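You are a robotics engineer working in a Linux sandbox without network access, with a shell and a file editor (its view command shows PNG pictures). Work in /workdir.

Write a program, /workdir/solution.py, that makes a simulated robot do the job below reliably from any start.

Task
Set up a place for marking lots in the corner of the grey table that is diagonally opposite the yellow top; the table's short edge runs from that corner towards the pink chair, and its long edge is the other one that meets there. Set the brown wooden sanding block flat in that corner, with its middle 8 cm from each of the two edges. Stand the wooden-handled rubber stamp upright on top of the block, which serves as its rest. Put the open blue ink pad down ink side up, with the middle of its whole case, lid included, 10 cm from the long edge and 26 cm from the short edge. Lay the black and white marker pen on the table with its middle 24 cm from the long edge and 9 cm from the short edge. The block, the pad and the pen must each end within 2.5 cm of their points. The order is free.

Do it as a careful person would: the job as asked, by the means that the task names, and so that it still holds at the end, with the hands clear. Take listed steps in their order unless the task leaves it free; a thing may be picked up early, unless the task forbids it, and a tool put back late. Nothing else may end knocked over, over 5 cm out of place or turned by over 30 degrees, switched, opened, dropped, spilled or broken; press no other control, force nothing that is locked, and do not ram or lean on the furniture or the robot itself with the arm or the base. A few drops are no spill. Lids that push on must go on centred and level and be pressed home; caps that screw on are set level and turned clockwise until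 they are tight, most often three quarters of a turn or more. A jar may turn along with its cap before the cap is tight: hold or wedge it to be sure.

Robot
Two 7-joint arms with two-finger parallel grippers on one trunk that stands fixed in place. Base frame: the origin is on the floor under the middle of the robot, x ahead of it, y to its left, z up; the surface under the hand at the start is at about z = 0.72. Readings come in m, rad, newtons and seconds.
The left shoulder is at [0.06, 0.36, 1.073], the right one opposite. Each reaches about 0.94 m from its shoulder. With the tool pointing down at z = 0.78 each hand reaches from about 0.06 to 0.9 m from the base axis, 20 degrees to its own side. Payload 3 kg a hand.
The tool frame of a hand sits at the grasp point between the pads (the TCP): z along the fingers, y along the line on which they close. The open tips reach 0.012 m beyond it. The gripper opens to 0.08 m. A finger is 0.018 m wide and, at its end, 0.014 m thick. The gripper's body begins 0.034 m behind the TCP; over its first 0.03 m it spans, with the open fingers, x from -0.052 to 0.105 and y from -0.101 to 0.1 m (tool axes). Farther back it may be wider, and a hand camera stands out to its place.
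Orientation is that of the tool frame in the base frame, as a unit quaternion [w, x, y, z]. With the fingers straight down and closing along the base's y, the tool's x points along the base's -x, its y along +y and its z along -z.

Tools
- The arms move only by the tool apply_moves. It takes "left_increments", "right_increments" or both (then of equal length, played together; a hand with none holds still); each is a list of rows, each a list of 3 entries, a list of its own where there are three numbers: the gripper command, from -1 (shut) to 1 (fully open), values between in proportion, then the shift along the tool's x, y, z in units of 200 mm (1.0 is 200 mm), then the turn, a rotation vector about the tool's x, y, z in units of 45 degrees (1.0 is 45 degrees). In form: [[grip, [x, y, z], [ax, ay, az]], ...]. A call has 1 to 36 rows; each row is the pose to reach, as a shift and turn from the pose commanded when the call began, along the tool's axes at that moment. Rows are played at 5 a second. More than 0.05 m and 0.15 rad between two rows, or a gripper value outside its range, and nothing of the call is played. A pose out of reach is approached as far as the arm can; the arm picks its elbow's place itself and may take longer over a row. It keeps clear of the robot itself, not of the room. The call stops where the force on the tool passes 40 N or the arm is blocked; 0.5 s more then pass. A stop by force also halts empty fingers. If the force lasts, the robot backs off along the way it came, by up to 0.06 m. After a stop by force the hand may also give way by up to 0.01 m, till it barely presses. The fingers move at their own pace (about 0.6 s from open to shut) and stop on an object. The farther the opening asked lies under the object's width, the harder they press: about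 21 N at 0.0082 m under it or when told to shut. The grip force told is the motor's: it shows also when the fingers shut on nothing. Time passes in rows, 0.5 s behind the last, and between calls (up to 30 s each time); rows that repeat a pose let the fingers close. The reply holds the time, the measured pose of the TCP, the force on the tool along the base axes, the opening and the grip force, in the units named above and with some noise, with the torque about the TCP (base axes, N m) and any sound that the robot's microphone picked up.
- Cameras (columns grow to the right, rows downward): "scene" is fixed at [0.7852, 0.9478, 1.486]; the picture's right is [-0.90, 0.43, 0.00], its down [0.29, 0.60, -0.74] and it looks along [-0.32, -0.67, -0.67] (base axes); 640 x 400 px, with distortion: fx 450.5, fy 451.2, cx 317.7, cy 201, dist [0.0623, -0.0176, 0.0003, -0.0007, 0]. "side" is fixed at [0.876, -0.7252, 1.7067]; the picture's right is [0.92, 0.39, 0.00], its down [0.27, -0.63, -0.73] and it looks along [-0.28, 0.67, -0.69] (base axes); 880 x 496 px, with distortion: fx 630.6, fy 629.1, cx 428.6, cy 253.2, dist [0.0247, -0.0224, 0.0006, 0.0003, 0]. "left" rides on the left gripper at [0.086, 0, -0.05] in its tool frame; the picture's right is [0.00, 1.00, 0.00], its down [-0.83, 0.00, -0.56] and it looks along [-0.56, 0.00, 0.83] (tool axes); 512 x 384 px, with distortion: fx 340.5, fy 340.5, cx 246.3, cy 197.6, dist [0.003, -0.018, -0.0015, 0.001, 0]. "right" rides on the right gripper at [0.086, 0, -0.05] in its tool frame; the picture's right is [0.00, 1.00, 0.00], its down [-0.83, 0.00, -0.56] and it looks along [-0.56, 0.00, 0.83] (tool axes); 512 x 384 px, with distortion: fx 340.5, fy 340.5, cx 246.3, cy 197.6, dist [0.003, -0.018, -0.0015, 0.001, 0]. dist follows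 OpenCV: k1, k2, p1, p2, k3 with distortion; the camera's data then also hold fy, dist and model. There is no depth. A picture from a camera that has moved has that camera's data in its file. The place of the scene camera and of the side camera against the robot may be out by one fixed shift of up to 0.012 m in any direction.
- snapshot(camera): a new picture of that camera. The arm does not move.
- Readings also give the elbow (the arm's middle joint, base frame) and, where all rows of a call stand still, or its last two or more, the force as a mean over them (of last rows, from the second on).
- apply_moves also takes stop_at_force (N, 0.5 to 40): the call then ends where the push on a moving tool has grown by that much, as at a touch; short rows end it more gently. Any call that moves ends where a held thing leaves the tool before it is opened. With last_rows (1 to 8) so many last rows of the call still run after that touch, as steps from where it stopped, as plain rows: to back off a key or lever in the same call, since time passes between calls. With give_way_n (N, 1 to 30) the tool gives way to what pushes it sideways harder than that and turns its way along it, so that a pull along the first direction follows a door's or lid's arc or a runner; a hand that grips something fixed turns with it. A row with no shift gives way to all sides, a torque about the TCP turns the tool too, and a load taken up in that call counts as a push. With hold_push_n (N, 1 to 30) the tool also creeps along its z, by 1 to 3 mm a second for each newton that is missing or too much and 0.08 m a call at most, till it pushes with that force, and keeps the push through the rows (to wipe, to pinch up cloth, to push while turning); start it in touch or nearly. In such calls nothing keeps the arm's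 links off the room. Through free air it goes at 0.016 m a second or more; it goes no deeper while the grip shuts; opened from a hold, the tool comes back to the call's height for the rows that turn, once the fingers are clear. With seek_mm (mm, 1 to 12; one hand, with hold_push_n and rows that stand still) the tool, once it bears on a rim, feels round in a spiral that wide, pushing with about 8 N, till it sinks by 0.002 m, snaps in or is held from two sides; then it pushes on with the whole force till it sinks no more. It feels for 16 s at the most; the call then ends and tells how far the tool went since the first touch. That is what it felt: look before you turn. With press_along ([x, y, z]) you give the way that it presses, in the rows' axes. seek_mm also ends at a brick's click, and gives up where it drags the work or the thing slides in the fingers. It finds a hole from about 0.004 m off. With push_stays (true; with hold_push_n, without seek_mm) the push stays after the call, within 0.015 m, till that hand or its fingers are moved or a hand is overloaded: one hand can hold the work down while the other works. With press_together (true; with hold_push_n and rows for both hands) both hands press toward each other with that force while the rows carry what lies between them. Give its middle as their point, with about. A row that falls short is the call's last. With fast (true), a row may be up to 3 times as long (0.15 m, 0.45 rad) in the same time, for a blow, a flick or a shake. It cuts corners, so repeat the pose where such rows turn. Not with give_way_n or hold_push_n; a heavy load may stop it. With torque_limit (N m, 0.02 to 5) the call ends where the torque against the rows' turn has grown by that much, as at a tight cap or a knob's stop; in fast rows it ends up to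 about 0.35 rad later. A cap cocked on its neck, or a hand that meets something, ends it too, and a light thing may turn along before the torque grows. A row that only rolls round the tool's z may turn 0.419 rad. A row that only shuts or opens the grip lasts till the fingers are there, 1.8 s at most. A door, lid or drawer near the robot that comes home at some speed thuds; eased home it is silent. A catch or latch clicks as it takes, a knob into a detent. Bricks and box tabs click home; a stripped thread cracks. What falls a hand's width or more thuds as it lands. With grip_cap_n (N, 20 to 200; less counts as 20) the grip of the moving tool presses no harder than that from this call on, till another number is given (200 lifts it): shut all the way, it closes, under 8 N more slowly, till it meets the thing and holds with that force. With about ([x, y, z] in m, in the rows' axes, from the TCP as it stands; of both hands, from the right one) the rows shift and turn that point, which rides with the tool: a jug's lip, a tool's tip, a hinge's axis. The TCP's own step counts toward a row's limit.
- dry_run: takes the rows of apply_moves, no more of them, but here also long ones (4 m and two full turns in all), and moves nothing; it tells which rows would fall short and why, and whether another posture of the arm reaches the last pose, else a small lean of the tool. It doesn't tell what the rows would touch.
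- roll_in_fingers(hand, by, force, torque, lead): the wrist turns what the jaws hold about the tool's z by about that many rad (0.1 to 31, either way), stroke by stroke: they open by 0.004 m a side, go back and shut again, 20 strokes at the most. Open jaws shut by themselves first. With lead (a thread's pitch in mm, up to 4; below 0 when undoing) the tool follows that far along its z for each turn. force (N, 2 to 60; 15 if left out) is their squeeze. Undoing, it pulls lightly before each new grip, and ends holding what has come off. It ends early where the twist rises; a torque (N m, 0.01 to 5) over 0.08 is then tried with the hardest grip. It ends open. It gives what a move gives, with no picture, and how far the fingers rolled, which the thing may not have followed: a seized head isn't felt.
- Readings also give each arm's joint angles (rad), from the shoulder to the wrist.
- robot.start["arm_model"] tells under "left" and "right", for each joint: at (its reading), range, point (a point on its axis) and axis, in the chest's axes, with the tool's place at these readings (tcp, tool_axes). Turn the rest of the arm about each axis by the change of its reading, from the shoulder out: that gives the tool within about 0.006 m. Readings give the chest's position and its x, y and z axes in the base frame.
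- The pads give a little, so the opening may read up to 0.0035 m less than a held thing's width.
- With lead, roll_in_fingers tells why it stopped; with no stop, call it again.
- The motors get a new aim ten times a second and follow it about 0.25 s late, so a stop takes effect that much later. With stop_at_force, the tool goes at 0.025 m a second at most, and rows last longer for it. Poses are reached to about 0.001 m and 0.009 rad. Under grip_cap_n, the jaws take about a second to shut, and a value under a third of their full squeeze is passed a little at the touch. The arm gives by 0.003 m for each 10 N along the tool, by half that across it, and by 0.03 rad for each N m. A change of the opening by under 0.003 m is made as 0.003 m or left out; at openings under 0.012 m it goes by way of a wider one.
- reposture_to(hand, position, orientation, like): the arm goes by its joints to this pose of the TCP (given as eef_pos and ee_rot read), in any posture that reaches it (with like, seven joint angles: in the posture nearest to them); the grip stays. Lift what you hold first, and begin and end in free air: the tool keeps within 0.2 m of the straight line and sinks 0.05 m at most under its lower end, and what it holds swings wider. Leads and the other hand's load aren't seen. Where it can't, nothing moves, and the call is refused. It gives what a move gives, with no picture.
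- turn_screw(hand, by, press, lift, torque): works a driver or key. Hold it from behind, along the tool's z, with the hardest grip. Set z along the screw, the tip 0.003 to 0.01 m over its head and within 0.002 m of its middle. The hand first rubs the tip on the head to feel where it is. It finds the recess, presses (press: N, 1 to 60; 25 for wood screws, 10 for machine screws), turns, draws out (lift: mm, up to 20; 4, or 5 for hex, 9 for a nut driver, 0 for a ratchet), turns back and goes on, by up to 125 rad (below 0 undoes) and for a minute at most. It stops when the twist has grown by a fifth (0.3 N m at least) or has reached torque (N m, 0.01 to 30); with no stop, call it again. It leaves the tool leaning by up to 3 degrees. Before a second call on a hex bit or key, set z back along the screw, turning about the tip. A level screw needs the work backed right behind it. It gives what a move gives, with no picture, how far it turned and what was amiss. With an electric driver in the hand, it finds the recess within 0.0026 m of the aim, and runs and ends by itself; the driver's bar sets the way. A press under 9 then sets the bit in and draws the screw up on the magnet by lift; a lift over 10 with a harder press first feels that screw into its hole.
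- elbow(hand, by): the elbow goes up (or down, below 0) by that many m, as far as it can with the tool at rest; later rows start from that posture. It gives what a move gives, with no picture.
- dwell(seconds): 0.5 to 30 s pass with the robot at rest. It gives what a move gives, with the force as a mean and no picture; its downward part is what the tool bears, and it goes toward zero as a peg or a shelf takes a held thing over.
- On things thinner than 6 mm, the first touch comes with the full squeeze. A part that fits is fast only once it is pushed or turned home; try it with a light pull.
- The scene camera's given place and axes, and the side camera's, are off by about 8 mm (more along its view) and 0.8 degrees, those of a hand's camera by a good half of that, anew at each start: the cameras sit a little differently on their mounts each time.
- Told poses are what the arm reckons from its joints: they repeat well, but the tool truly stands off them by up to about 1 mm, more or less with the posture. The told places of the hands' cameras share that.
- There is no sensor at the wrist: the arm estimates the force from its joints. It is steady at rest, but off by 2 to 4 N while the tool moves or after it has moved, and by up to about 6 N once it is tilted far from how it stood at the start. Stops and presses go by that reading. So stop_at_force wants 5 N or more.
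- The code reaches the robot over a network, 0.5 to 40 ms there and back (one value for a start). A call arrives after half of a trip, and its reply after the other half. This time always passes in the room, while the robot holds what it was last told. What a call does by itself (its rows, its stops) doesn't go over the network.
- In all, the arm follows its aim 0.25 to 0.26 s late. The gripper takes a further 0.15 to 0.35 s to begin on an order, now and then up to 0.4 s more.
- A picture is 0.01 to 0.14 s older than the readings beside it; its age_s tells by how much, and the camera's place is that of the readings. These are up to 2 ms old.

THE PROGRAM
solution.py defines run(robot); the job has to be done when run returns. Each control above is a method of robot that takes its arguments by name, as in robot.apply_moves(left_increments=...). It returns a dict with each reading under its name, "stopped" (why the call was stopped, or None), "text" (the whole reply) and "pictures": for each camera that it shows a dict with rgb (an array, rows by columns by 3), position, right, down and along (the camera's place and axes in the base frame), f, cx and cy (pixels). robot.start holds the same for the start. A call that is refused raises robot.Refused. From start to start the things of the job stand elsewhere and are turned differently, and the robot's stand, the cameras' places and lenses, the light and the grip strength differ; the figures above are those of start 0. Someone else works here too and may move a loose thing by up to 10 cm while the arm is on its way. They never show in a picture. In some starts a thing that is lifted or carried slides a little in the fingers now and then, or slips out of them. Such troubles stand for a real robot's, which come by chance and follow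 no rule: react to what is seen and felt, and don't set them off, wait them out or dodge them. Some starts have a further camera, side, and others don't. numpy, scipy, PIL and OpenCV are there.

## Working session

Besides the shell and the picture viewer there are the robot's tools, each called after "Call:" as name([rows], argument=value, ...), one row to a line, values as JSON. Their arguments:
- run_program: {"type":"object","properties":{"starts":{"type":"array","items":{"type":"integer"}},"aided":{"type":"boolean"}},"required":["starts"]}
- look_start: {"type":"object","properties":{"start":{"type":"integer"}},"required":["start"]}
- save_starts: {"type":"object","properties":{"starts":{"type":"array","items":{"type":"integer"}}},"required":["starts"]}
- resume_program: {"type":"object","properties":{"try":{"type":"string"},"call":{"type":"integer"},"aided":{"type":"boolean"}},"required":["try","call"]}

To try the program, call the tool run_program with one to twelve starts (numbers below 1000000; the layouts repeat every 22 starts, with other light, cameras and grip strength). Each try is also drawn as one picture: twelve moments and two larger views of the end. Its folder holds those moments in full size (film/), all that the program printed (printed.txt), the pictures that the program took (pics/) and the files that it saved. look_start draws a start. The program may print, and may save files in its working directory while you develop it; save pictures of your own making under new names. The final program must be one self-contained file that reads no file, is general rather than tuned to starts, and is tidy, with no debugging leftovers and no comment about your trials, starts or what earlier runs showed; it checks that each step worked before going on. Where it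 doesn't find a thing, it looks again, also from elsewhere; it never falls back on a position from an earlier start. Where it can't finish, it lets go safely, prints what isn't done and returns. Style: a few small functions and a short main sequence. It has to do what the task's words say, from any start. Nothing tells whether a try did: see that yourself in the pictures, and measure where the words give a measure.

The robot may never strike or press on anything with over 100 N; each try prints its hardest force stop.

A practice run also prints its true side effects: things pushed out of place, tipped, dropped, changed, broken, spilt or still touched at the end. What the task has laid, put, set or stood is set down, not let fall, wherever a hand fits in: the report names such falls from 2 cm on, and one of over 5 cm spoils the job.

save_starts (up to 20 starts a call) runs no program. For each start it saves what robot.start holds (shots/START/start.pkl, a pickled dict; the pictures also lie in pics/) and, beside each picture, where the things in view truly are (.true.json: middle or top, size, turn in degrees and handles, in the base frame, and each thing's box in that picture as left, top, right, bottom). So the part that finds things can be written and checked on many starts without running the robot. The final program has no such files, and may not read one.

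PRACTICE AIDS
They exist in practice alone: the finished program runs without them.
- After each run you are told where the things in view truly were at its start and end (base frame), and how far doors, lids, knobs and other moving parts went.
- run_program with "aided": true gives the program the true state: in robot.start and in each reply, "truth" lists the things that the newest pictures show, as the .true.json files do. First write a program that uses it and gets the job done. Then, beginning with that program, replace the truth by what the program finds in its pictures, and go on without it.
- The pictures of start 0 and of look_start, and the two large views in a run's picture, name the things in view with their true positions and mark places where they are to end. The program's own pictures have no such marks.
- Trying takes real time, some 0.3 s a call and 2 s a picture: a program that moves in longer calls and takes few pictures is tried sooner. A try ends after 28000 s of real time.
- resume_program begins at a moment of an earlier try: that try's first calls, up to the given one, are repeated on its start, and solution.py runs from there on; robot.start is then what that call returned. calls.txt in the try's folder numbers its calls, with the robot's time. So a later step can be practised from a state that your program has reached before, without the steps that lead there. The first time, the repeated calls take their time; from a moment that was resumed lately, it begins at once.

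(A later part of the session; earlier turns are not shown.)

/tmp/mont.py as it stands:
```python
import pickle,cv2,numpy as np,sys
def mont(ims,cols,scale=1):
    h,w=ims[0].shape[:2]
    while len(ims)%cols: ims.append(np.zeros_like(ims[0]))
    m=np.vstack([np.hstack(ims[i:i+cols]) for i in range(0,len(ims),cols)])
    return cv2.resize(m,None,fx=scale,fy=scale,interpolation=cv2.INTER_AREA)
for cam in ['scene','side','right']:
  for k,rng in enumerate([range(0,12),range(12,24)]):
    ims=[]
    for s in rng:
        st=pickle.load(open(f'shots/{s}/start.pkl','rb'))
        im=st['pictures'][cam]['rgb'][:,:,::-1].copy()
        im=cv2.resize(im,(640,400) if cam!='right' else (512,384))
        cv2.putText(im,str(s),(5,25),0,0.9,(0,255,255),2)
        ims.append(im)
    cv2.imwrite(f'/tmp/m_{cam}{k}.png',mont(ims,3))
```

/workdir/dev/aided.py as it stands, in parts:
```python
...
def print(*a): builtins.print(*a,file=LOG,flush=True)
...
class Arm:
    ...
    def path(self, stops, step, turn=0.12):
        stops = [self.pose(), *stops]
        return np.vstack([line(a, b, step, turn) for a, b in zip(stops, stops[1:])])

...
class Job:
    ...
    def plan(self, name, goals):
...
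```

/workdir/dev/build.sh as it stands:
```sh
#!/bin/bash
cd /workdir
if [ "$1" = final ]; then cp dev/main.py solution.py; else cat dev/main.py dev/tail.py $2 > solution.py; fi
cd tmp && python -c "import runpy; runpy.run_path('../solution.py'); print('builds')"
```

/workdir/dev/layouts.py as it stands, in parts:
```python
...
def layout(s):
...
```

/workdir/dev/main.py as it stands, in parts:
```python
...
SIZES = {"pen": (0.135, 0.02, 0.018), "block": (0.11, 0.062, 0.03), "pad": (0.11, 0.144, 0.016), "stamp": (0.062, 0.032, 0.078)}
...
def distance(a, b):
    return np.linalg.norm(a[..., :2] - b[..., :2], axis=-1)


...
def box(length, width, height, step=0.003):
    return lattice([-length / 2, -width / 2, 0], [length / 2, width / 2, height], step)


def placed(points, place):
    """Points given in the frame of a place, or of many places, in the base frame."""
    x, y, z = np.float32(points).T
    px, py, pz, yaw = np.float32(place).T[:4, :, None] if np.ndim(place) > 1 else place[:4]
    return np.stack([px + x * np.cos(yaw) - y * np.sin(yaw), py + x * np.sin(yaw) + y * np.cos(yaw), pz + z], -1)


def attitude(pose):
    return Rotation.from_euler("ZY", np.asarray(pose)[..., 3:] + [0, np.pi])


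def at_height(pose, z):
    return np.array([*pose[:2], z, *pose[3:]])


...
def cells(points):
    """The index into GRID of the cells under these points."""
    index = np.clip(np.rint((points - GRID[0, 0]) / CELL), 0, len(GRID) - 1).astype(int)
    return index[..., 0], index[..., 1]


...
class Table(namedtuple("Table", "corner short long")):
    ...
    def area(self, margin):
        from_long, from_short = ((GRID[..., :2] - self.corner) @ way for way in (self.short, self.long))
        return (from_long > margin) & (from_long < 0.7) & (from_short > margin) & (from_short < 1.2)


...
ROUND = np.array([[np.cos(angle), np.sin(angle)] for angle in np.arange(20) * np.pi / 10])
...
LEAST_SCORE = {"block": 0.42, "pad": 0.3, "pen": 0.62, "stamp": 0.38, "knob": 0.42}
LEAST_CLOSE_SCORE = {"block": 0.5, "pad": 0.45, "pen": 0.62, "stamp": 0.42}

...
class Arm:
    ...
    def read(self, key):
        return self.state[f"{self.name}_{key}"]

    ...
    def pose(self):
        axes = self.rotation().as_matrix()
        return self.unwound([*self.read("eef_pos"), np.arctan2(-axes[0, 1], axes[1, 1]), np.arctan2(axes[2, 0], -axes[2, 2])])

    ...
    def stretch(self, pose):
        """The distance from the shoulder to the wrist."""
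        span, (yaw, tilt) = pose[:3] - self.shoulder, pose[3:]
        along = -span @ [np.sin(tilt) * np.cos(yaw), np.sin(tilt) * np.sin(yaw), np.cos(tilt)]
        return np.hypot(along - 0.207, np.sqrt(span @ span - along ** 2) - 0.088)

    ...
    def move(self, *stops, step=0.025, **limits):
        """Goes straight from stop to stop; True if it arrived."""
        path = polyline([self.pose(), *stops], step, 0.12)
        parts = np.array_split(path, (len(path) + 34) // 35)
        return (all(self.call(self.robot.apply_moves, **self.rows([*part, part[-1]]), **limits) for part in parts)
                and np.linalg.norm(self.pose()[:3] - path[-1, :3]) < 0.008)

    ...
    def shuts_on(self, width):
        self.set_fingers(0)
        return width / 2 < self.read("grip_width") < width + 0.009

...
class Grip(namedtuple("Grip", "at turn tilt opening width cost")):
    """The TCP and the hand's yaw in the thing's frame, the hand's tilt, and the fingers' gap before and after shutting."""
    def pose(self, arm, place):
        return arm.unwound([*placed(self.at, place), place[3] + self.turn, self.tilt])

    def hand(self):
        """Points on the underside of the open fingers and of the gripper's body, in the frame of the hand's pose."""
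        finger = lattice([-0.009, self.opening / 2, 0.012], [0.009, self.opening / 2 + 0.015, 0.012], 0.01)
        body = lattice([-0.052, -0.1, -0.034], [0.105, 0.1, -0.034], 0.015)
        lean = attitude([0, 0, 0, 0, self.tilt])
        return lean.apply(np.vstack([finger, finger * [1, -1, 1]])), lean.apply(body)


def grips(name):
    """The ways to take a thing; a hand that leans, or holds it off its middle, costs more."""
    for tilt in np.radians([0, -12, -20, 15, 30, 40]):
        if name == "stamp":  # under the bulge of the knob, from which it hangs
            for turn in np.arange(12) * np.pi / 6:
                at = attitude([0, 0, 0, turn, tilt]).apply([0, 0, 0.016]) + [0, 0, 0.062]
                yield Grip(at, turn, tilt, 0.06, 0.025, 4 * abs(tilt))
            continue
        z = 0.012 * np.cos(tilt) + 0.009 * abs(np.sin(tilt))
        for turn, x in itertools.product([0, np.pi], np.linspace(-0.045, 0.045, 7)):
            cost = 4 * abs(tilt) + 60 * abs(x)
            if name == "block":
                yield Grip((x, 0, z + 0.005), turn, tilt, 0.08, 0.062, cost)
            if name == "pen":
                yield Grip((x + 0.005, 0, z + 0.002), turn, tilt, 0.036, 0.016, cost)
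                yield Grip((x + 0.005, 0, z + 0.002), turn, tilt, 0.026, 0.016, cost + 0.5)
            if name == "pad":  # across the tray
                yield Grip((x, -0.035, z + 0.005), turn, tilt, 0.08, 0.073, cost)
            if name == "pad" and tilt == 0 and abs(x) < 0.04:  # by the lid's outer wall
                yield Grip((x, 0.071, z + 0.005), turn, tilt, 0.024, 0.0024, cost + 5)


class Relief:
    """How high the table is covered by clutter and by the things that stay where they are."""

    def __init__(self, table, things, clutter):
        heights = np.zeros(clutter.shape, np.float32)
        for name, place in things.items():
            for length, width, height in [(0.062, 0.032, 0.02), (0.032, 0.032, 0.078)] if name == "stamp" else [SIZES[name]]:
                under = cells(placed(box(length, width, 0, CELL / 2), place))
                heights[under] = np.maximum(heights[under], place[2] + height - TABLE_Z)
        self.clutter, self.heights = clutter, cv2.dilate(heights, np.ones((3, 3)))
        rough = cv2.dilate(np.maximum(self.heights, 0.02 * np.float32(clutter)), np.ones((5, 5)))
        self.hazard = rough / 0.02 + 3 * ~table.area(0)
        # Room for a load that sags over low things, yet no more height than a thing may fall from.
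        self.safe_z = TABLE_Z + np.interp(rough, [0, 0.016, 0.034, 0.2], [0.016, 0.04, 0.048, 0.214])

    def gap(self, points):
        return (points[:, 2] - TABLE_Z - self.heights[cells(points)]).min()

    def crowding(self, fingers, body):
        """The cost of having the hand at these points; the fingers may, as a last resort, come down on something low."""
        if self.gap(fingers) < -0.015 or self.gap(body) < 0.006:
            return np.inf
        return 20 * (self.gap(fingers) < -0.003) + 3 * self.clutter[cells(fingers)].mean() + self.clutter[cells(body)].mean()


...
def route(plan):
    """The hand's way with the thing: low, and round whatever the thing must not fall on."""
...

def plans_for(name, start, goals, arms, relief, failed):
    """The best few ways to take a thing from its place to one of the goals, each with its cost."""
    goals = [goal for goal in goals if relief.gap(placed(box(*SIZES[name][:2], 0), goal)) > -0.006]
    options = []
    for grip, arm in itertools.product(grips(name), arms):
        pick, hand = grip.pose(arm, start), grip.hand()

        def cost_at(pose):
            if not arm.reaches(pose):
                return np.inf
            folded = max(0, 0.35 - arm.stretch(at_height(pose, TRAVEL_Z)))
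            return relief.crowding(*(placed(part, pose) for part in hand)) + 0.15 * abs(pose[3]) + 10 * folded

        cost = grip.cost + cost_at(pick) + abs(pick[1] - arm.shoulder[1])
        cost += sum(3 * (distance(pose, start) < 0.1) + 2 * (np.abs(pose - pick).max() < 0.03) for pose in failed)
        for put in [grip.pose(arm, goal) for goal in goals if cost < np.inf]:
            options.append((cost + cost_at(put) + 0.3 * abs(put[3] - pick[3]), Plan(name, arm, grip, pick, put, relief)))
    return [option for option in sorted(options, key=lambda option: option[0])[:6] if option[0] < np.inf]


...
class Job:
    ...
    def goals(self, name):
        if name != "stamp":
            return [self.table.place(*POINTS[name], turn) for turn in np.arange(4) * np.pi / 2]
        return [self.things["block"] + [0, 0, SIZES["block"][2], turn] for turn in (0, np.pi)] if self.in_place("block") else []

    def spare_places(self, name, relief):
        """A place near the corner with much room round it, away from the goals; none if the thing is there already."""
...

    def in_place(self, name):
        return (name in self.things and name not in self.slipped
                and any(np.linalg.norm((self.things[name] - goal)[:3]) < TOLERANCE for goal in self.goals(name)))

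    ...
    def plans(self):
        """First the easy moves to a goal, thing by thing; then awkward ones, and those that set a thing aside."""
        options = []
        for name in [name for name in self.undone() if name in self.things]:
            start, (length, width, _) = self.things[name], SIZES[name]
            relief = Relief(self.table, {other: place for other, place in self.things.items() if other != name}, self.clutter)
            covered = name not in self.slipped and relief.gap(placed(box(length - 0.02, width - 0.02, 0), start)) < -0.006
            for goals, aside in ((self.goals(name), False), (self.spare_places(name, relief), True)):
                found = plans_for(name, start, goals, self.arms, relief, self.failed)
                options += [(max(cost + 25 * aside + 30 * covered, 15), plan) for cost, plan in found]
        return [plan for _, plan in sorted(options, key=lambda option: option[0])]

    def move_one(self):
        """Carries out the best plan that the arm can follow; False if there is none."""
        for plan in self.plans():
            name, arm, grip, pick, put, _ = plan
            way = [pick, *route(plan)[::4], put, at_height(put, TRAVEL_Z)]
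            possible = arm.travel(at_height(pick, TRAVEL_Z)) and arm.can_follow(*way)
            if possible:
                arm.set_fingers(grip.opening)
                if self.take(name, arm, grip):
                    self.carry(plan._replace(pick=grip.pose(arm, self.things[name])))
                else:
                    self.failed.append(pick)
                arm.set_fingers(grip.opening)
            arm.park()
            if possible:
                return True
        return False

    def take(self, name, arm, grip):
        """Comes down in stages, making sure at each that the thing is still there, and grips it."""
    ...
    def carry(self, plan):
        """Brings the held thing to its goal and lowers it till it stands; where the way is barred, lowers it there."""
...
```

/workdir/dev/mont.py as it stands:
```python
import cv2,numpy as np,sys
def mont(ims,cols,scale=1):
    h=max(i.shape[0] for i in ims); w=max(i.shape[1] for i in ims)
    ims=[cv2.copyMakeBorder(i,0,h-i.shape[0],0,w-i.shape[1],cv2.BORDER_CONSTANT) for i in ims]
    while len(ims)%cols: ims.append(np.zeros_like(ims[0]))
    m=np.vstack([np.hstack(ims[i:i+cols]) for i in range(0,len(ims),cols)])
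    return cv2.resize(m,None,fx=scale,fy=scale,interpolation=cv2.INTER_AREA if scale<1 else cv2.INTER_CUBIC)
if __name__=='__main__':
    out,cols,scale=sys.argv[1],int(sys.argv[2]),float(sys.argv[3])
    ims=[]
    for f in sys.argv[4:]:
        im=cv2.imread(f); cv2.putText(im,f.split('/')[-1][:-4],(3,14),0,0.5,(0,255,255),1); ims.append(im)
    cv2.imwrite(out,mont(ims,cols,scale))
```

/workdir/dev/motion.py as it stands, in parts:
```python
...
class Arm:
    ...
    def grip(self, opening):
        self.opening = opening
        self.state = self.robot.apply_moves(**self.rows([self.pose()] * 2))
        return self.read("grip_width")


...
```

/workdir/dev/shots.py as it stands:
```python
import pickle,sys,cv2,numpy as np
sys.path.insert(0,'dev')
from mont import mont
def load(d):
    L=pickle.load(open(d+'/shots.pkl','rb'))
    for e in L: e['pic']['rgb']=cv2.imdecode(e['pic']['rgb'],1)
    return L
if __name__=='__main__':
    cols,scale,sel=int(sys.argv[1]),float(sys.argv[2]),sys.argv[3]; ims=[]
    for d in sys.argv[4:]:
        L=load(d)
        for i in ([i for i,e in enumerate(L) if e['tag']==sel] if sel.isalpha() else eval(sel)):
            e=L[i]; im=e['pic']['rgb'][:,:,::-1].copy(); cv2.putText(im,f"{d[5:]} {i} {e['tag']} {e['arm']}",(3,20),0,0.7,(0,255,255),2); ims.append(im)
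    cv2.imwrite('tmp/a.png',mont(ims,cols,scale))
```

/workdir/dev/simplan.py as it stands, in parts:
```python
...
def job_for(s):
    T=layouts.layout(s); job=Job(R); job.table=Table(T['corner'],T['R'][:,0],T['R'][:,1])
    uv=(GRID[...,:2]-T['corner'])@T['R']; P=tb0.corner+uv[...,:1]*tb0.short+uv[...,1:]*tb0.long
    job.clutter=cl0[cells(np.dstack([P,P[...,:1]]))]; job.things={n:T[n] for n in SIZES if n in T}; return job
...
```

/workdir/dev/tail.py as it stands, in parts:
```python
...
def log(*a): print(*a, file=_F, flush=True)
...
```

View /workdir/runs/019_start29/film.png

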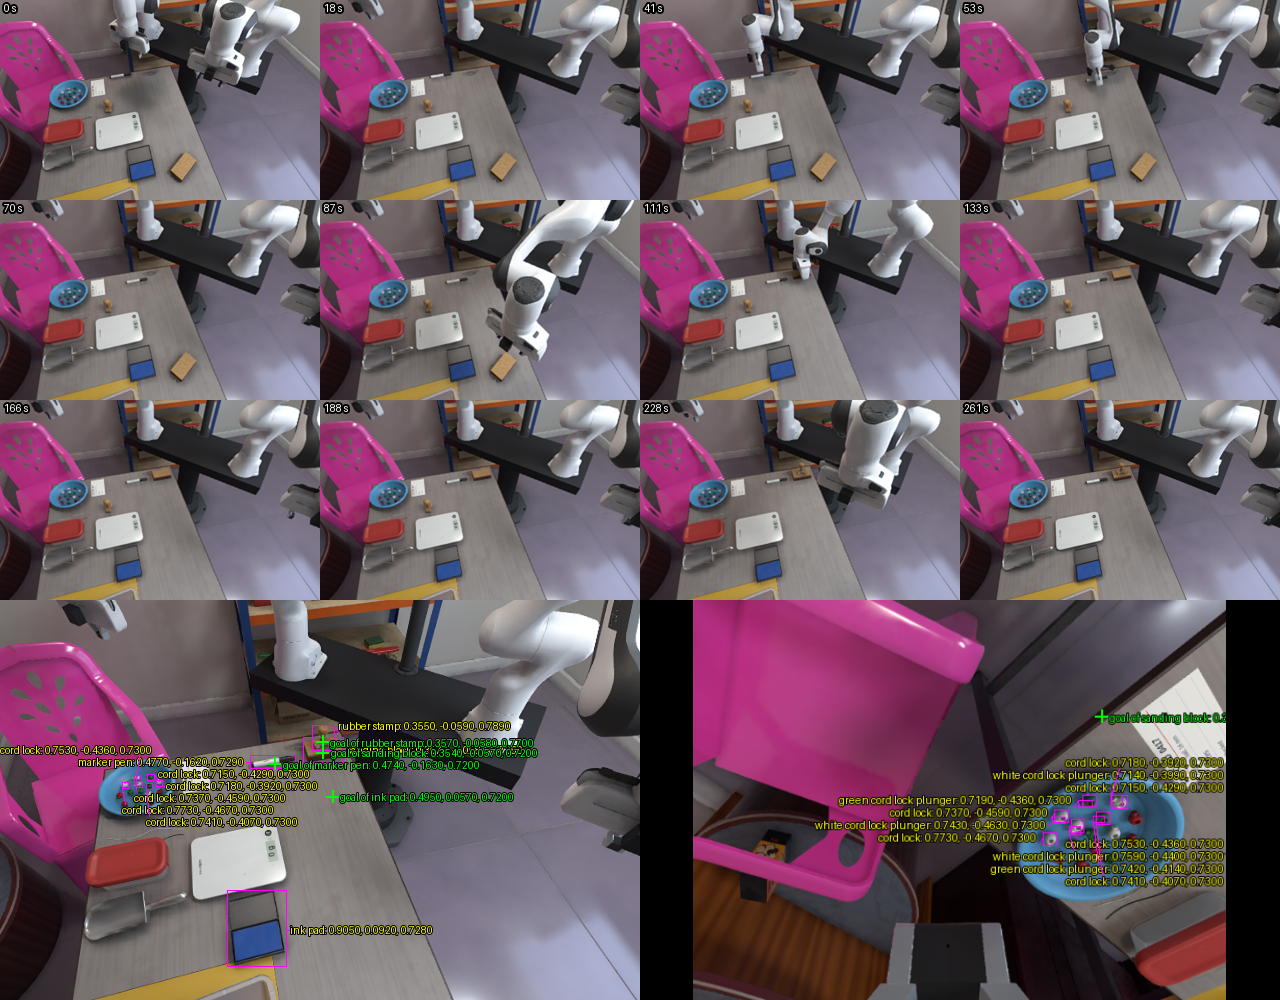

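```bash
cd /workdir && cat > dev/moves.py <<'EOF'
import glob,pickle,numpy as np
for d in sorted(glob.glob('runs/01[2-9]_*')+glob.glob('runs/0[2-9][0-9]_*')):
    try: L=pickle.load(open(d+'/shots.pkl','rb'))
    except Exception: continue
    last={}; 
    for i,e in enumerate(L):
        for t in e['truth']:
            n=t['name']
            if n in('sanding block','rubber stamp','ink pad','marker pen'):
                p=np.array([*t['centre'][:2],t['yaw']])
                if n in last and np.linalg.norm(p[:2]-last[n][0][:2])>0.02 and e['tag']=='close':
                    a=last[n][0]; print(d[5:],n,a.round(3),'->',p.round(3),'d %.3f'%np.linalg.norm(p[:2]-a[:2]),'dir %.0f'%np.degrees(np.arctan2(*(p-a)[1::-1])),'base r %.3f->%.3f'%(np.hypot(*a[:2]),np.hypot(*p[:2])),'hand z',L[last[n][1]]['pose'][2].round(2),e['pose'][2].round(2))
                last[n]=(p,i)
EOF
python dev/moves.py; cat dev/layouts.py | head -30; python - <<'EOF'
import sys; sys.path.insert(0,'/workdir/dev')
import os; os.chdir('/workdir')
import shots,cv2
L=shots.load('runs/019_start29')
ims=[L[i]['pic']['rgb'][:,:,::-1] for i in (25,26,27,30)]
import numpy as np
cv2.imwrite('tmp/a.png',np.vstack([np.hstack(ims[:2]),np.hstack(ims[2:])]))
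EOF
```

```text
017_start19 ink pad [ 2.6e-01 -3.1e-02 -1.8e+02] -> [ 3.11e-01 -5.30e-02 -1.80e+02] d 0.056 dir -23 base r 0.262->0.315 hand z 0.81 0.76
019_start23 sanding block [  0.83    0.315 170.   ] -> [  0.82    0.395 173.   ] d 0.081 dir 97 base r 0.888->0.910 hand z 0.97 0.81
019_start25 sanding block [  0.798   0.349 170.   ] -> [  0.749   0.312 169.   ] d 0.061 dir -143 base r 0.871->0.811 hand z 0.97 0.81
019_start28 marker pen [  0.672  -0.247 135.   ] -> [  0.587  -0.229 138.   ] d 0.087 dir 168 base r 0.716->0.630 hand z 0.81 0.76
019_start29 ink pad [  0.875   0.141 135.   ] -> [9.05e-01 9.20e-02 1.35e+02] d 0.057 dir -59 base r 0.886->0.910 hand z 0.81 0.76
import json,glob,numpy as np,pickle
N={"sanding block": "block", "rubber stamp": "stamp", "ink pad": "pad", "marker pen": "pen"}
def layout(s):
    T={}
    for f in glob.glob(f'shots/{s}/pics/*.true.json'):
        for t in json.load(open(f))['things']:
            if t['name'] in N: T[N[t['name']]]=np.array([*t['centre'][:2],0.72,np.radians(t['yaw'])])
            if t['name']=='work table':
                h=np.radians(t['yaw']+180); R=np.array([[np.cos(h),-np.sin(h)],[np.sin(h),np.cos(h)]])
                T['corner']=np.array(t['top'][:2])-R@[0.3675,0.61]; T['heading']=h; T['R']=R
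    return T
if __name__=='__main__':
  for s in range(22):
    T=layout(s); st=pickle.load(open(f'shots/{s}/start.pkl','rb'))
    o=f"{s:2d} c={T['corner'].round(2)}"
    for n in N.values():
        if n in T:
            uv=(T[n][:2]-T['corner'])@T['R']
            o+=f" |{n[:3]} ({T[n][0]:.2f},{T[n][1]:5.2f}) uv({uv[0]:.2f},{uv[1]:.2f}) {np.degrees(T[n][3]):4.0f}"
        else: o+=f" |{n} ?"
    print(o, np.round(st['left_eef_pos'],2), np.round(st['right_eef_pos'],2))
```

View /workdir/tmp/a.png

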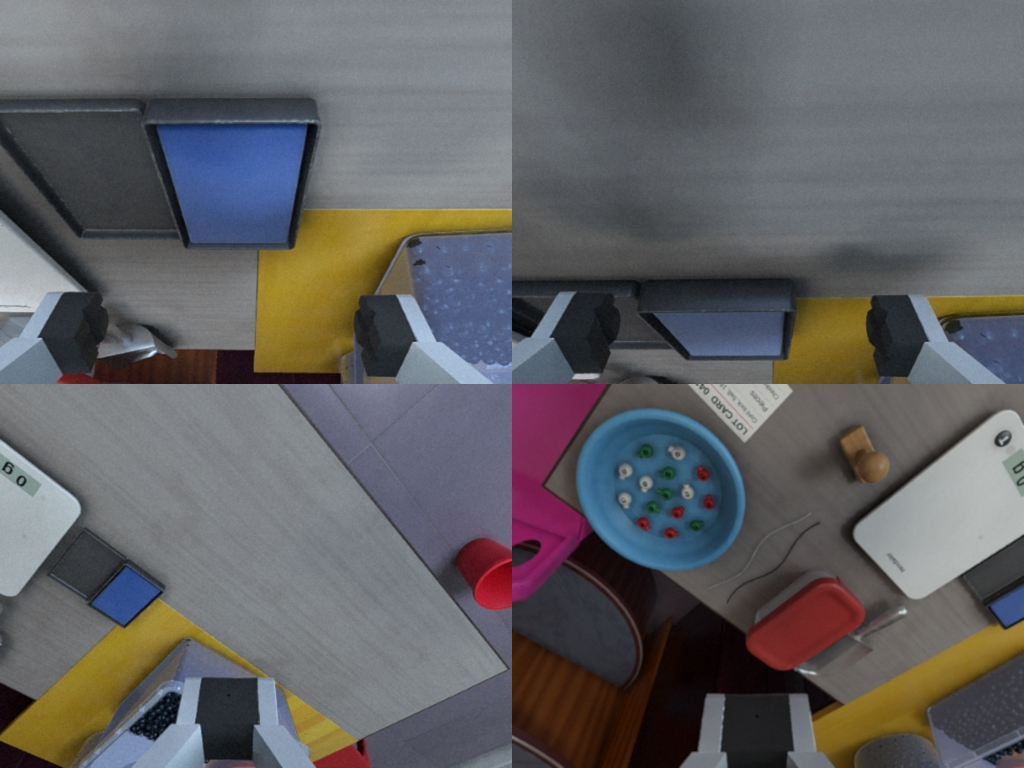

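```bash
cd /workdir && cat > dev/simmove.py <<'EOF'
from simplan import *
import collections
rng=np.random.default_rng(0); C=collections.defaultdict(lambda: collections.Counter()); bad=[]
N=int(sys.argv[1]); names=sys.argv[2:] or list(SIZES)
for s in range(22):
    for name in names:
        job=job_for(s)
        for n in SIZES:   # those before it are placed
            if n==name: break
            job.things[n]=job.goals(n)[0]
        if name=='pen' and s in (12,13): job.things.pop('stamp')
        p0=job.things[name]; k=0
        relief=Relief(job.table,{o:p for o,p in job.things.items() if o!=name},job.clutter)
        for _ in range(200):
            a,d=rng.uniform(0,2*np.pi),rng.uniform(0.05,0.1); p=p0+[d*np.cos(a),d*np.sin(a),0,rng.normal(0,0.04)]
            u=cells(placed(box(*SIZES[name][:2],0),p))
            if job.clutter[u].mean()>0.01 or relief.heights[u].max()>0 or not job.table.area(0)[u].all() or np.hypot(*p[:2])>max(0.915,np.hypot(*p0[:2])+0.025): continue
            job.things[name]=p
            o=plans_for(name,p,job.goals(name),job.arms,relief,[])
            kind='ok'
            if not o: kind='aside' if plans_for(name,p,job.spare_places(name,relief),job.arms,relief,[]) else 'NONE'
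            else:
                c,P=o[0]; f=placed(P.grip.hand()[0],P.pick)
                if c>15: kind='awkward'
                elif job.clutter[cells(f)].mean()>0.1: kind='onclutter'
                elif P.grip.width<0.005: kind='wall'
            C[name][kind]+=1
            if kind!='ok': bad.append((s,name,kind,p.round(3)))
            k+=1
            if k==N: break
for n,c in C.items(): print(n,dict(c))
for kind in ('NONE','onclutter','wall','aside','awkward'): print(kind,collections.Counter((s,n) for s,n,k,p in bad if k==kind))
pickle.dump(bad,open('tmp/bad.pkl','wb'))
EOF
time python dev/simmove.py 25
```

```text
pen {'ok': 512, 'NONE': 4, 'onclutter': 34}
block {'ok': 521, 'NONE': 3, 'onclutter': 2}
pad {'ok': 550}
stamp {'ok': 550}
NONE Counter({(3, 'pen'): 2, (20, 'block'): 2, (0, 'pen'): 1, (4, 'pen'): 1, (5, 'block'): 1})
onclutter Counter({(3, 'pen'): 7, (9, 'pen'): 5, (5, 'pen'): 4, (17, 'pen'): 4, (4, 'pen'): 3, (14, 'pen'): 3, (2, 'pen'): 2, (6, 'pen'): 2, (11, 'block'): 2, (8, 'pen'): 1, (10, 'pen'): 1, (13, 'pen'): 1, (18, 'pen'): 1})
wall Counter()
aside Counter()
awkward Counter()
real	3m27.032s
user	3m26.912s
sys	0m0.259s
```

```bash
cd /workdir && python - <<'EOF'
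import pickle,numpy as np
for s,n,k,p in pickle.load(open('tmp/bad.pkl','rb')):
    if k=='NONE': print(s,n,p,np.hypot(p[0]-0.06,p[1]-0.36).round(3),np.hypot(*p[:2]).round(3))
EOF
grep -l "0.071" runs/*/printed.txt runs/*/log.txt 2>/dev/null | head; grep -n "wall\|0.071" dev/aided*.py | head; python - <<'EOF'
import json,glob
for f in glob.glob('/workdir/shots/7/pics/*scene.true.json'):
    for t in json.load(open(f))['things']:
        if 'cord' not in t['name']: print({k:v for k,v in t.items() if k!='box'})
EOF
```

```text
0 pen [ 0.591 -0.214  0.72   2.342] 0.782 0.629
3 pen [ 0.666 -0.154  0.72   2.451] 0.795 0.684
3 pen [ 0.694 -0.14   0.72   2.357] 0.807 0.708
4 pen [ 0.591 -0.211  0.72   2.409] 0.78 0.628
5 block [0.992 0.292 0.72  2.884] 0.934 1.034
20 block [0.967 0.278 0.72  3.005] 0.911 1.006
20 block [0.976 0.263 0.72  3.023] 0.921 1.011
runs/005_start0/printed.txt
runs/008_start18/log.txt
runs/009_start20/log.txt
runs/015_start14/log.txt
runs/018_start16/log.txt
runs/019_start31/log.txt
{'name': 'sanding block', 'centre': [0.794, 0.313, 0.735], 'size': [0.11, 0.062, 0.03], 'yaw': 170.0, 'tilt': 0, 'foot_top_z': [0.72, 0.75]}
{'name': 'work table', 'top': [0.932, 0.115, 0.72], 'size': [0.735, 1.22], 'yaw': 135.0}
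{'name': 'ink pad', 'centre': [0.875, 0.141, 0.728], 'size': [0.11, 0.144, 0.016], 'yaw': 135.0, 'tilt': 0, 'foot_top_z': [0.72, 0.736]}
{'name': 'marker pen', 'centre': [0.492, -0.273, 0.729], 'size': [0.135, 0.02, 0.018], 'yaw': 135.0, 'tilt': 0, 'foot_top_z': [0.72, 0.738]}
{'name': 'rubber stamp', 'centre': [0.72, -0.177, 0.759], 'size': [0.062, 0.032, 0.078], 'yaw': -146.0, 'tilt': 0, 'foot_top_z': [0.72, 0.798], 'handles': [[0.72, -0.177, 0.781]]}
{'name': 'lot card', 'centre': [0.636, -0.332, 0.72], 'size': [0.127, 0.076, 0.0], 'yaw': -135.0, 'tilt': 0, 'foot_top_z': [0.72, 0.72]}
{'name': 'kitchen scale tare button', 'centre': [0.699, -0.021, 0.739], 'handles': [[0.699, -0.021, 0.741]], 'moves': 'slides', 'axis': [0.0, 0.0, -1.0], 'now': -0.0, 'shut_open': [0.0, 0.002]}
```

```bash
cd /workdir && python - <<'EOF'
s=open('dev/main.py').read()
old=s[s.index('def grips(name):'):s.index('class Relief:')]
new='''def grips(name):
    """The ways to take a thing; a hand that leans, or holds it off its middle, costs more."""
    for tilt in np.radians([0, -12, -20, 15, 30, 40]):
        if name == "stamp":  # under the bulge of the knob, from which it hangs
            for turn in np.arange(12) * np.pi / 6:
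                at = attitude([0, 0, 0, turn, tilt]).apply([0, 0, 0.016]) + [0, 0, 0.062]
                yield Grip(at, turn, tilt, 0.06, 0.025, 4 * abs(tilt))
            continue
        z = 0.012 * np.cos(tilt) + 0.009 * abs(np.sin(tilt))
        for turn, x in itertools.product([0, np.pi], np.linspace(-0.045, 0.045, 7)):
            cost = 4 * abs(tilt) + 60 * abs(x)
            if name == "block":
                yield Grip((x, 0, z + 0.005), turn, tilt, 0.08, 0.062, cost)
            if name == "pen":
                yield Grip((x + 0.005, 0, z + 0.002), turn, tilt, 0.036, 0.016, cost)
                yield Grip((x + 0.005, 0, z + 0.002), turn, tilt, 0.026, 0.016, cost + 0.5)
            if name == "pad":  # across the tray, or else by a side wall of the lid
                yield Grip((x, -0.035, z + 0.005), turn, tilt, 0.08, 0.073, cost)
                for side in (-0.054, 0.054):
                    yield Grip((side, 0.037 + 0.45 * x, z + 0.002), turn + np.pi / 2, tilt, 0.02, 0.0024, cost + 7)


'''
s=s.replace(old,new)
open('dev/main.py','w').write(s)
EOF
dev/build.sh; tail -5 runs/019_start29/calls.txt; cat > dev/t1.py <<'EOF'
from simplan import *
job=job_for(7)
for n in ('pen','block'): job.things[n]=job.goals(n)[0]
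job.things['pad']=np.array([0.905,0.092,0.72,np.radians(135)])
for P in job.plans():
    if P.name=='pad': print(P.arm.name,np.round(P.grip.at,3),np.degrees([P.grip.turn,P.grip.tilt]),P.pick.round(3),P.put.round(3),round(P.arm.stretch(P.pick),3),round(route(P)[:,2].max(),3))
EOF
python dev/t1.py
```

```text
builds
148 252.1 s reposture_to
149 253.9 s apply_moves
150 257.5 s reposture_to
151 257.6 s snapshot
152 261.4 s reposture_to
left [0.054 0.037 0.017] [90. 40.] [ 0.841  0.104  0.737 -2.356  0.698] [ 0.431  0.069  0.737 -2.356  0.698] 0.71 0.779
left [0.054 0.044 0.017] [90. 30.] [ 0.836  0.099  0.737 -2.356  0.524] [ 0.426  0.064  0.737 -2.356  0.524] 0.711 0.779
left [0.054 0.037 0.017] [90. 40.] [ 0.841  0.104  0.737 -2.356  0.698] [0.56  0.045 0.737 0.785 0.698] 0.71 0.779
left [0.054 0.03  0.017] [90. 40.] [ 0.845  0.109  0.737 -2.356  0.698] [ 0.436  0.073  0.737 -2.356  0.698] 0.712 0.779
left [0.054 0.044 0.017] [90. 40.] [ 0.836  0.099  0.737 -2.356  0.698] [ 0.426  0.064  0.737 -2.356  0.698] 0.707 0.779
left [0.054 0.044 0.017] [90. 30.] [ 0.836  0.099  0.737 -2.356  0.524] [0.564 0.049 0.737 0.785 0.524] 0.711 0.779
left [0.054 0.037 0.017] [90. 40.] [ 0.841  0.104  0.737 -2.356  0.698] [ 0.59   0.091  0.737 -1.571  0.698] 0.71 0.779
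left [0.054 0.044 0.017] [90. 30.] [ 0.836  0.099  0.737 -2.356  0.524] [ 0.59   0.084  0.737 -1.571  0.524] 0.711 0.779
left [0.054 0.037 0.017] [90. 40.] [ 0.841  0.104  0.737 -2.356  0.698] [ 0.607  0.182  0.737 -3.142  0.698] 0.71 0.779
left [0.054 0.044 0.017] [90. 30.] [ 0.836  0.099  0.737 -2.356  0.524] [ 0.6    0.182  0.737 -3.142  0.524] 0.711 0.779
left [0.054 0.03  0.017] [90. 40.] [ 0.845  0.109  0.737 -2.356  0.698] [ 0.59   0.098  0.737 -1.571  0.698] 0.712 0.779
left [0.054 0.044 0.017] [90. 40.] [ 0.836  0.099  0.737 -2.356  0.698] [ 0.59   0.084  0.737 -1.571  0.698] 0.707 0.779
```

```bash
cd /workdir && python - <<'EOF'
s=open('dev/main.py').read()
old=s[s.index('def grips(name):'):s.index('class Relief:')]
new='''TILTS = np.radians([0, -12, -20, 15, 30, 40])
TURNS = np.radians(np.arange(0, 360, 30))


def tip_depth(tilt):
    return 0.012 * np.cos(tilt) + 0.009 * abs(np.sin(tilt))


def grips(name):
    """The ways to take a thing; a hand that leans, or holds it off its middle, costs more."""
    if name == "stamp":  # under the bulge of the knob, from which it hangs
        return [Grip(attitude([0, 0, 0, turn, tilt]).apply([0, 0, 0.016]) + [0, 0, 0.062], turn, tilt, 0.06, 0.025, 4 * abs(tilt))
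                for tilt, turn in itertools.product(TILTS, TURNS)]
    middle, width, openings = {"block": ((0, 0, 0.005), 0.062, [0.08]), "pad": ((0, -0.035, 0.005), 0.073, [0.08]),
                               "pen": ((0.005, 0, 0.002), 0.016, [0.036, 0.026])}[name]
    return [Grip(np.add(middle, [x, 0, tip_depth(tilt)]), turn, tilt, opening, width, 4 * abs(tilt) + 60 * abs(x) + 0.5 * narrow)
            for tilt, turn, x, (narrow, opening) in itertools.product(TILTS, [0, np.pi], np.linspace(-0.045, 0.045, 7), enumerate(openings))]


def touches(name):
    """The ways to slide a thing with the shut fingers: on the block's top, or inside the pad's lid."""
    spots = {"block": [(0.042, 0, 0.026), (-0.042, 0, 0.026)], "pad": [(0.033, 0.045, -0.002), (-0.033, 0.045, -0.002)]}
    return [Grip(np.add(spot, [0, 0, tip_depth(tilt)]), turn, tilt, 0, 0, 4 * abs(tilt))
            for spot, tilt, turn in itertools.product(spots.get(name, []), TILTS, TURNS)]


'''
s=s.replace(old,new)
s=s.replace("def plans_for(name, start, goals, arms, relief, failed):","def plans_for(name, start, holds, goals, arms, relief, failed):")
s=s.replace("itertools.product(grips(name), arms)","itertools.product(holds, arms)")
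s=s.replace("The best few ways to take a thing from its place to one of the goals, each with its cost.","The best few ways to bring a thing by one of the holds from its place to one of the goals, each with its cost.")
s=s.replace('''    def in_place(self, name):''','''    def nearer_places(self, name, relief):
        """A free place next to the thing's own, toward the nearer shoulder."""
        places = self.things[name] + np.pad(0.07 * ROUND, ((0, 0), (0, 2)))
        reach = np.min([distance(places, arm.shoulder) for arm in self.arms], axis=0)
        return [places[np.argmin(relief.hazard[cells(placed(box(*SIZES[name][:2], 0), places))].mean(1) + 3 * reach)]]

    def in_place(self, name):''')
s=s.replace('''            for goals, aside in ((self.goals(name), False), (self.spare_places(name, relief), True)):
                found = plans_for(name, start, goals, self.arms, relief, self.failed)
                options += [(max(cost + 25 * aside + 30 * covered, 15), plan) for cost, plan in found]''',
'''            for holds, goals, extra in ((grips(name), self.goals(name), 0), (grips(name), self.spare_places(name, relief), 25),
                                        (touches(name), self.nearer_places(name, relief), 40)):
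                found = plans_for(name, start, holds, goals, self.arms, relief, self.failed)
                options += [(max(cost + extra + 30 * covered, 15), plan) for cost, plan in found]''')
s=s.replace("then awkward ones, and those that set a thing aside.","then awkward ones, and those that set a thing aside or slide it.")
s=s.replace('''                if self.take(name, arm, grip):
                    self.carry(plan._replace(pick=grip.pose(arm, self.things[name])))
                else:
                    self.failed.append(pick)
''','''                if not self.take(name, arm, grip):
                    self.failed.append(pick)
                elif grip.width:
                    self.carry(plan._replace(pick=grip.pose(arm, self.things[name])))
                else:
                    arm.move(at_height(put, arm.pose()[2]), step=0.006, hold_push_n=5)
''')
s=s.replace("return width / 2 < self.read(\"grip_width\") < width + 0.009","return width / 2 - 0.001 < self.read(\"grip_width\") < width + 0.009")
open('dev/main.py','w').write(s)
EOF
dev/build.sh; python dev/t1.py
```

```text
builds
left [0.033 0.045 0.012] [180. -20.] [ 0.85   0.084  0.732 -0.785 -0.349] [ 0.809  0.14   0.732 -0.785 -0.349] 0.711 0.774
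left [0.033 0.045 0.012] [210. -20.] [ 0.85   0.084  0.732 -0.262 -0.349] [ 0.809  0.14   0.732 -0.262 -0.349] 0.706 0.774
left [0.033 0.045 0.013] [60. 30.] [ 0.85   0.084  0.733 -2.88   0.524] [ 0.809  0.14   0.733 -2.88   0.524] 0.7 0.775
left [0.033 0.045 0.013] [30. 30.] [ 0.85   0.084  0.733 -3.403  0.524] [ 0.809  0.14   0.733 -3.403  0.524] 0.688 0.775
```

Call:
resume_program(try="019_start29", call=152, aided=true)

```text
start 29: the program ran to its end; ended at 506 s after 145 calls; force stops 0; side effects: none; picture: runs/020_start29/film.png
truly, at the start (base frame, m): sanding block middle [0.794, 0.313, 0.735], turned 170.0 degrees; work table top [0.932, 0.115, 0.72], turned 135.0 degrees; ink pad middle [0.875, 0.141, 0.728], turned 135.0 degrees; marker pen middle [0.492, -0.273, 0.729], turned 135.0 degrees; rubber stamp middle [0.72, -0.177, 0.759], turned -146.0 degrees; kitchen scale tare button middle [0.699, -0.021, 0.739], slid to -0.0 (shut 0.0, open 0.002); lot card middle [0.636, -0.332, 0.72], turned -135.0 degrees; kitchen scale middle [0.799, -0.042, 0.729], turned -135.0 degrees; red cord lock plunger middle [0.736, -0.368, 0.73], slid to -0.0 (shut 0.0, open 0.003); cord lock middle [0.743, -0.365, 0.73], turned -157.0 degrees; cord lock middle [0.718, -0.392, 0.73], turned -119.0 degrees; white cord lock plunger middle [0.714, -0.399, 0.73], slid to -0.0 (shut 0.0, open 0.003); red cord lock plunger middle [0.773, -0.361, 0.73], slid to -0.0 (shut 0.0, open 0.003); cord lock middle [0.78, -0.361, 0.73], turned 176.0 degrees; white cord lock plunger middle [0.758, -0.387, 0.73], slid to -0.0 (shut 0.0, open 0.003); cord lock middle [0.741, -0.407, 0.73], turned -83.0 degrees
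truly, at the end (base frame, m): sanding block middle [0.357, -0.058, 0.735], turned 136.0 degrees; work table top [0.932, 0.115, 0.72], turned 135.0 degrees; ink pad middle [0.498, 0.057, 0.728], turned 135.0 degrees; marker pen middle [0.477, -0.162, 0.729], turned 135.0 degrees; rubber stamp middle [0.355, -0.059, 0.789], turned 137.0 degrees; cord lock middle [0.737, -0.459, 0.73], turned -36.0 degrees; white cord lock plunger middle [0.743, -0.463, 0.73], slid to -0.0 (shut 0.0, open 0.003); green cord lock plunger middle [0.719, -0.436, 0.73], slid to -0.0 (shut 0.0, open 0.003); cord lock middle [0.715, -0.429, 0.73], turned -65.0 degrees; cord lock middle [0.773, -0.467, 0.73], turned -2.0 degrees; cord lock middle [0.753, -0.436, 0.73], turned -25.0 degrees; white cord lock plunger middle [0.714, -0.399, 0.73], slid to -0.0 (shut 0.0, open 0.003); green cord lock plunger middle [0.742, -0.414, 0.73], slid to -0.0 (shut 0.0, open 0.003); cord lock middle [0.718, -0.392, 0.73], turned -119.0 degrees; cord lock middle [0.741, -0.407, 0.73], turned -83.0 degrees; green cord lock plunger middle [0.765, -0.42, 0.73], slid to -0.0 (shut 0.0, open 0.003)
truly, parts that move: kitchen scale tare button slides from 0 (shut) to 2 (open) mm: -0 at the start, -0 to -0 on the way, -0 at the end; red cord lock plunger slides from 0 (shut) to 3 (open) mm: -0 at the start, -0 to -0 on the way, -0 at the end; white cord lock plunger slides from 0 (shut) to 3 (open) mm: -0 at the start, -0 to -0 on the way, -0 at the end; green cord lock plunger slides from 0 (shut) to 3 (open) mm: -0 at the start, -0 to -0 on the way, -0 at the end
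Done: all four things are in their places.
```

```bash
cd /workdir && grep -v "^  S [bsk]\|^  S pen" runs/020_start29/log.txt; python dev/shots.py 3 0.7 close runs/020_start29
```

```text
survey 263.2 #0
  S pad 0.53 [0.905 0.095 0.72  2.357] err 2.6 n=3
  S pad 0.65 [0.906 0.088 0.72  2.387] err 4.4 n=3
  table [ 0.243 -0.057] [2.6, 2.6, 2.6] [[228.292, 293.82, 0.103], [244.577, 310.587, 0.091]]
  undone ['pad'] {'pen': 3, 'block': 1, 'stamp': 4}
take pad left [0.033 0.045 0.012] tilt -20.0 [ 0.85  0.08  0.97 -0.23 -0.35] 301.7
  T pad 0.51 shift 1.8 [0.907 0.092 0.72  2.351] err 2.3 #8
  T pad 0.58 shift 4.5 [0.909 0.096 0.72  2.347] err 5.4 #9
  T pad 0.47 shift 0.6 [0.908 0.096 0.72  2.271] err 4.9 #10
  lower left 0.0058 [0. 1. 0.]
  shut 0.0 OK 317.2
survey 325.8 #11
  S pad 0.62 [0.865 0.142 0.72  2.417] err 3.0 n=3
  S pad 0.43 [0.863 0.132 0.72  2.443] err 7.5 n=3
  undone ['pad'] {'pen': 3, 'block': 4, 'stamp': 2}
take pad left [ 0.015 -0.035  0.019] tilt -20.0 [ 0.88  0.17  0.97 -0.73 -0.35] 367.2
  T pad 0.62 shift 5.0 [0.868 0.14  0.72  2.405] err 3.7 #19
  T pad 0.80 shift 3.0 [0.865 0.14  0.72  2.413] err 1.1 #20
  T pad 0.61 shift 3.4 [0.866 0.137 0.72  2.425] err 2.7 #21
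  shut 0.0752 OK 383.1
  carry to [ 0.512  0.091  0.739 -0.785 -0.349] n 20 lift 0.042
  !! stopped left [ 0.64   0.118  0.755 -0.756 -0.351] 0.0109 stopped in row 16 (left hand): the held thing left the tool; the commanded pose is now the measured one 388.7
  shut 0.0 !! EMPTY 389.7
survey 395.4 #22
  S pad 0.66 [0.68  0.106 0.72  2.387] err 2.2 n=3
  S pad 0.43 [0.679 0.098 0.72  2.419] err 6.2 n=3
  undone ['pad'] {'pen': 3, 'block': 1, 'stamp': 4}
take pad left [ 0.    -0.035  0.017] tilt 0.0 [ 0.7   0.13  0.97 -0.75 -0.  ] 440.6
  T pad 0.79 shift 3.9 [0.681 0.106 0.72  2.391] err 1.9 #30
  T pad 0.84 shift 1.7 [0.68  0.104 0.72  2.387] err 0.4 #31
  T pad 0.72 shift 0.0 [0.68  0.104 0.72  2.391] err 0.4 #32
  shut 0.0752 OK 456.4
  carry to [ 0.523  0.081  0.737 -0.785  0.   ] n 11 lift 0.016
  shut 0.0752 OK 461.4
  lower left 0.0059 [-0.  1.  0.]
survey 470.2 #33
  S pad 0.69 [0.498 0.058 0.72  2.351] err 1.5 n=3
  S pad 0.55 [0.498 0.051 0.72  2.371] err 5.8 n=3
  undone [] {'pen': 3, 'block': 4, 'pad': 1, 'stamp': 2}
```

View /workdir/tmp/a.png

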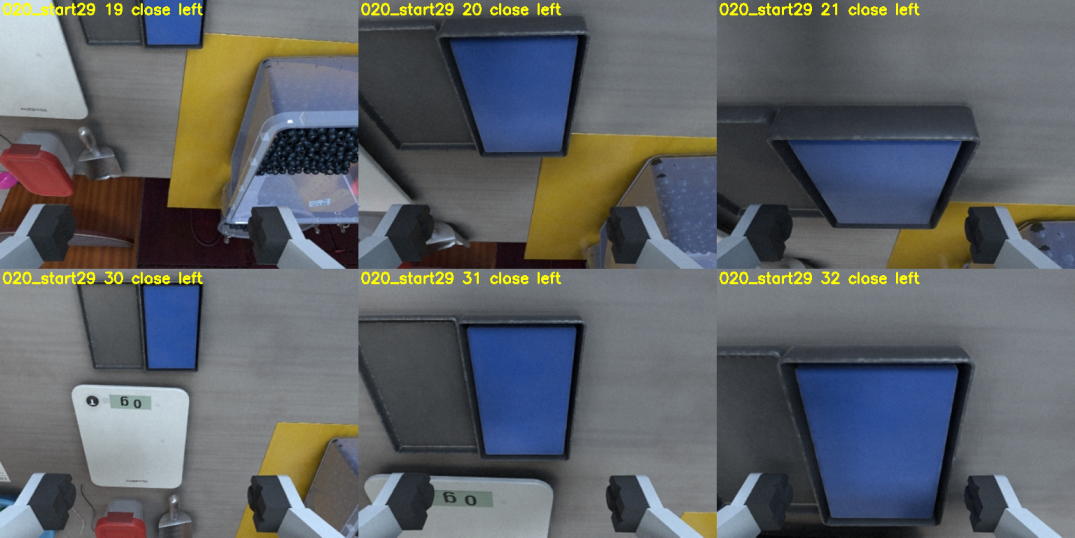

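```bash
cd /workdir && sed -i 's/LEAST_CLOSE_SCORE = {"block": 0.5, "pad": 0.45,/LEAST_CLOSE_SCORE = {"block": 0.5, "pad": 0.38,/' dev/main.py && cat > dev/drop.py <<'EOF'

# ---- practice only: let go of a thing on its way, to rehearse the recovery
import os as _os
_carry2 = Job.carry; _dropped = set()
def _spec(self):
    p = self.things["block"]
    return DROPS
def carry(self, plan):
    key = _T.setdefault("key", None)
    how = DROPS.get(_T["layout"], {}).get(plan.name)
    if how is None or plan.name in _dropped: return _carry2(self, plan)
    _dropped.add(plan.name); way = route(plan)
    load = placed(box(*SIZES[plan.name][:2], 0, 0.01) - plan.grip.at, [0, 0, 0, -plan.grip.turn])
    over = (plan.relief.heights[cells(placed(load, way))] > 0).mean(1)
    i = int(over.argmax()) + how[1] if how[0] == "over" else int(how[1] * (len(way) - 1))
    log("  !! test drop", plan.name, i, len(way), over[i].round(2), way[i].round(3))
    plan.arm.move(way[0], step=0.012); plan.arm.move(*way[1:i + 1]); self.slipped.add(plan.name)
Job.carry = carry
_run2 = run
def run(robot):
    T = {t["name"]: t for t in robot.start["truth"]}
    _T["layout"] = min(BLOCKS, key=lambda k: np.hypot(*np.subtract(BLOCKS[k], T["sanding block"]["centre"][:2] + T["ink pad"]["centre"][:2])[:2]) + np.hypot(*np.subtract(BLOCKS[k][2:], T["ink pad"]["centre"][:2])))
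    _run2(robot)
EOF
python - <<'EOF'
import sys; sys.path.insert(0,'dev')
import layouts
B={s:[*layouts.layout(s)['block'][:2].tolist(),*layouts.layout(s)['pad'][:2].tolist()] for s in range(22)}
open('dev/drop.py','a').write('BLOCKS = %r\n'%B)
EOF
cp dev/drop.py tmp/extra.py; cat >> tmp/extra.py <<'EOF'
DROPS = {1: {"block": ("over", 0), "stamp": ("part", 0.5)}, 2: {"block": ("over", 2), "stamp": ("part", 0.8)}, 9: {"block": ("over", -2), "stamp": ("part", 0.9)}, 14: {"block": ("over", 0), "stamp": ("part", 0.7)}}
EOF
dev/build.sh x tmp/extra.py
```

```text
builds
```

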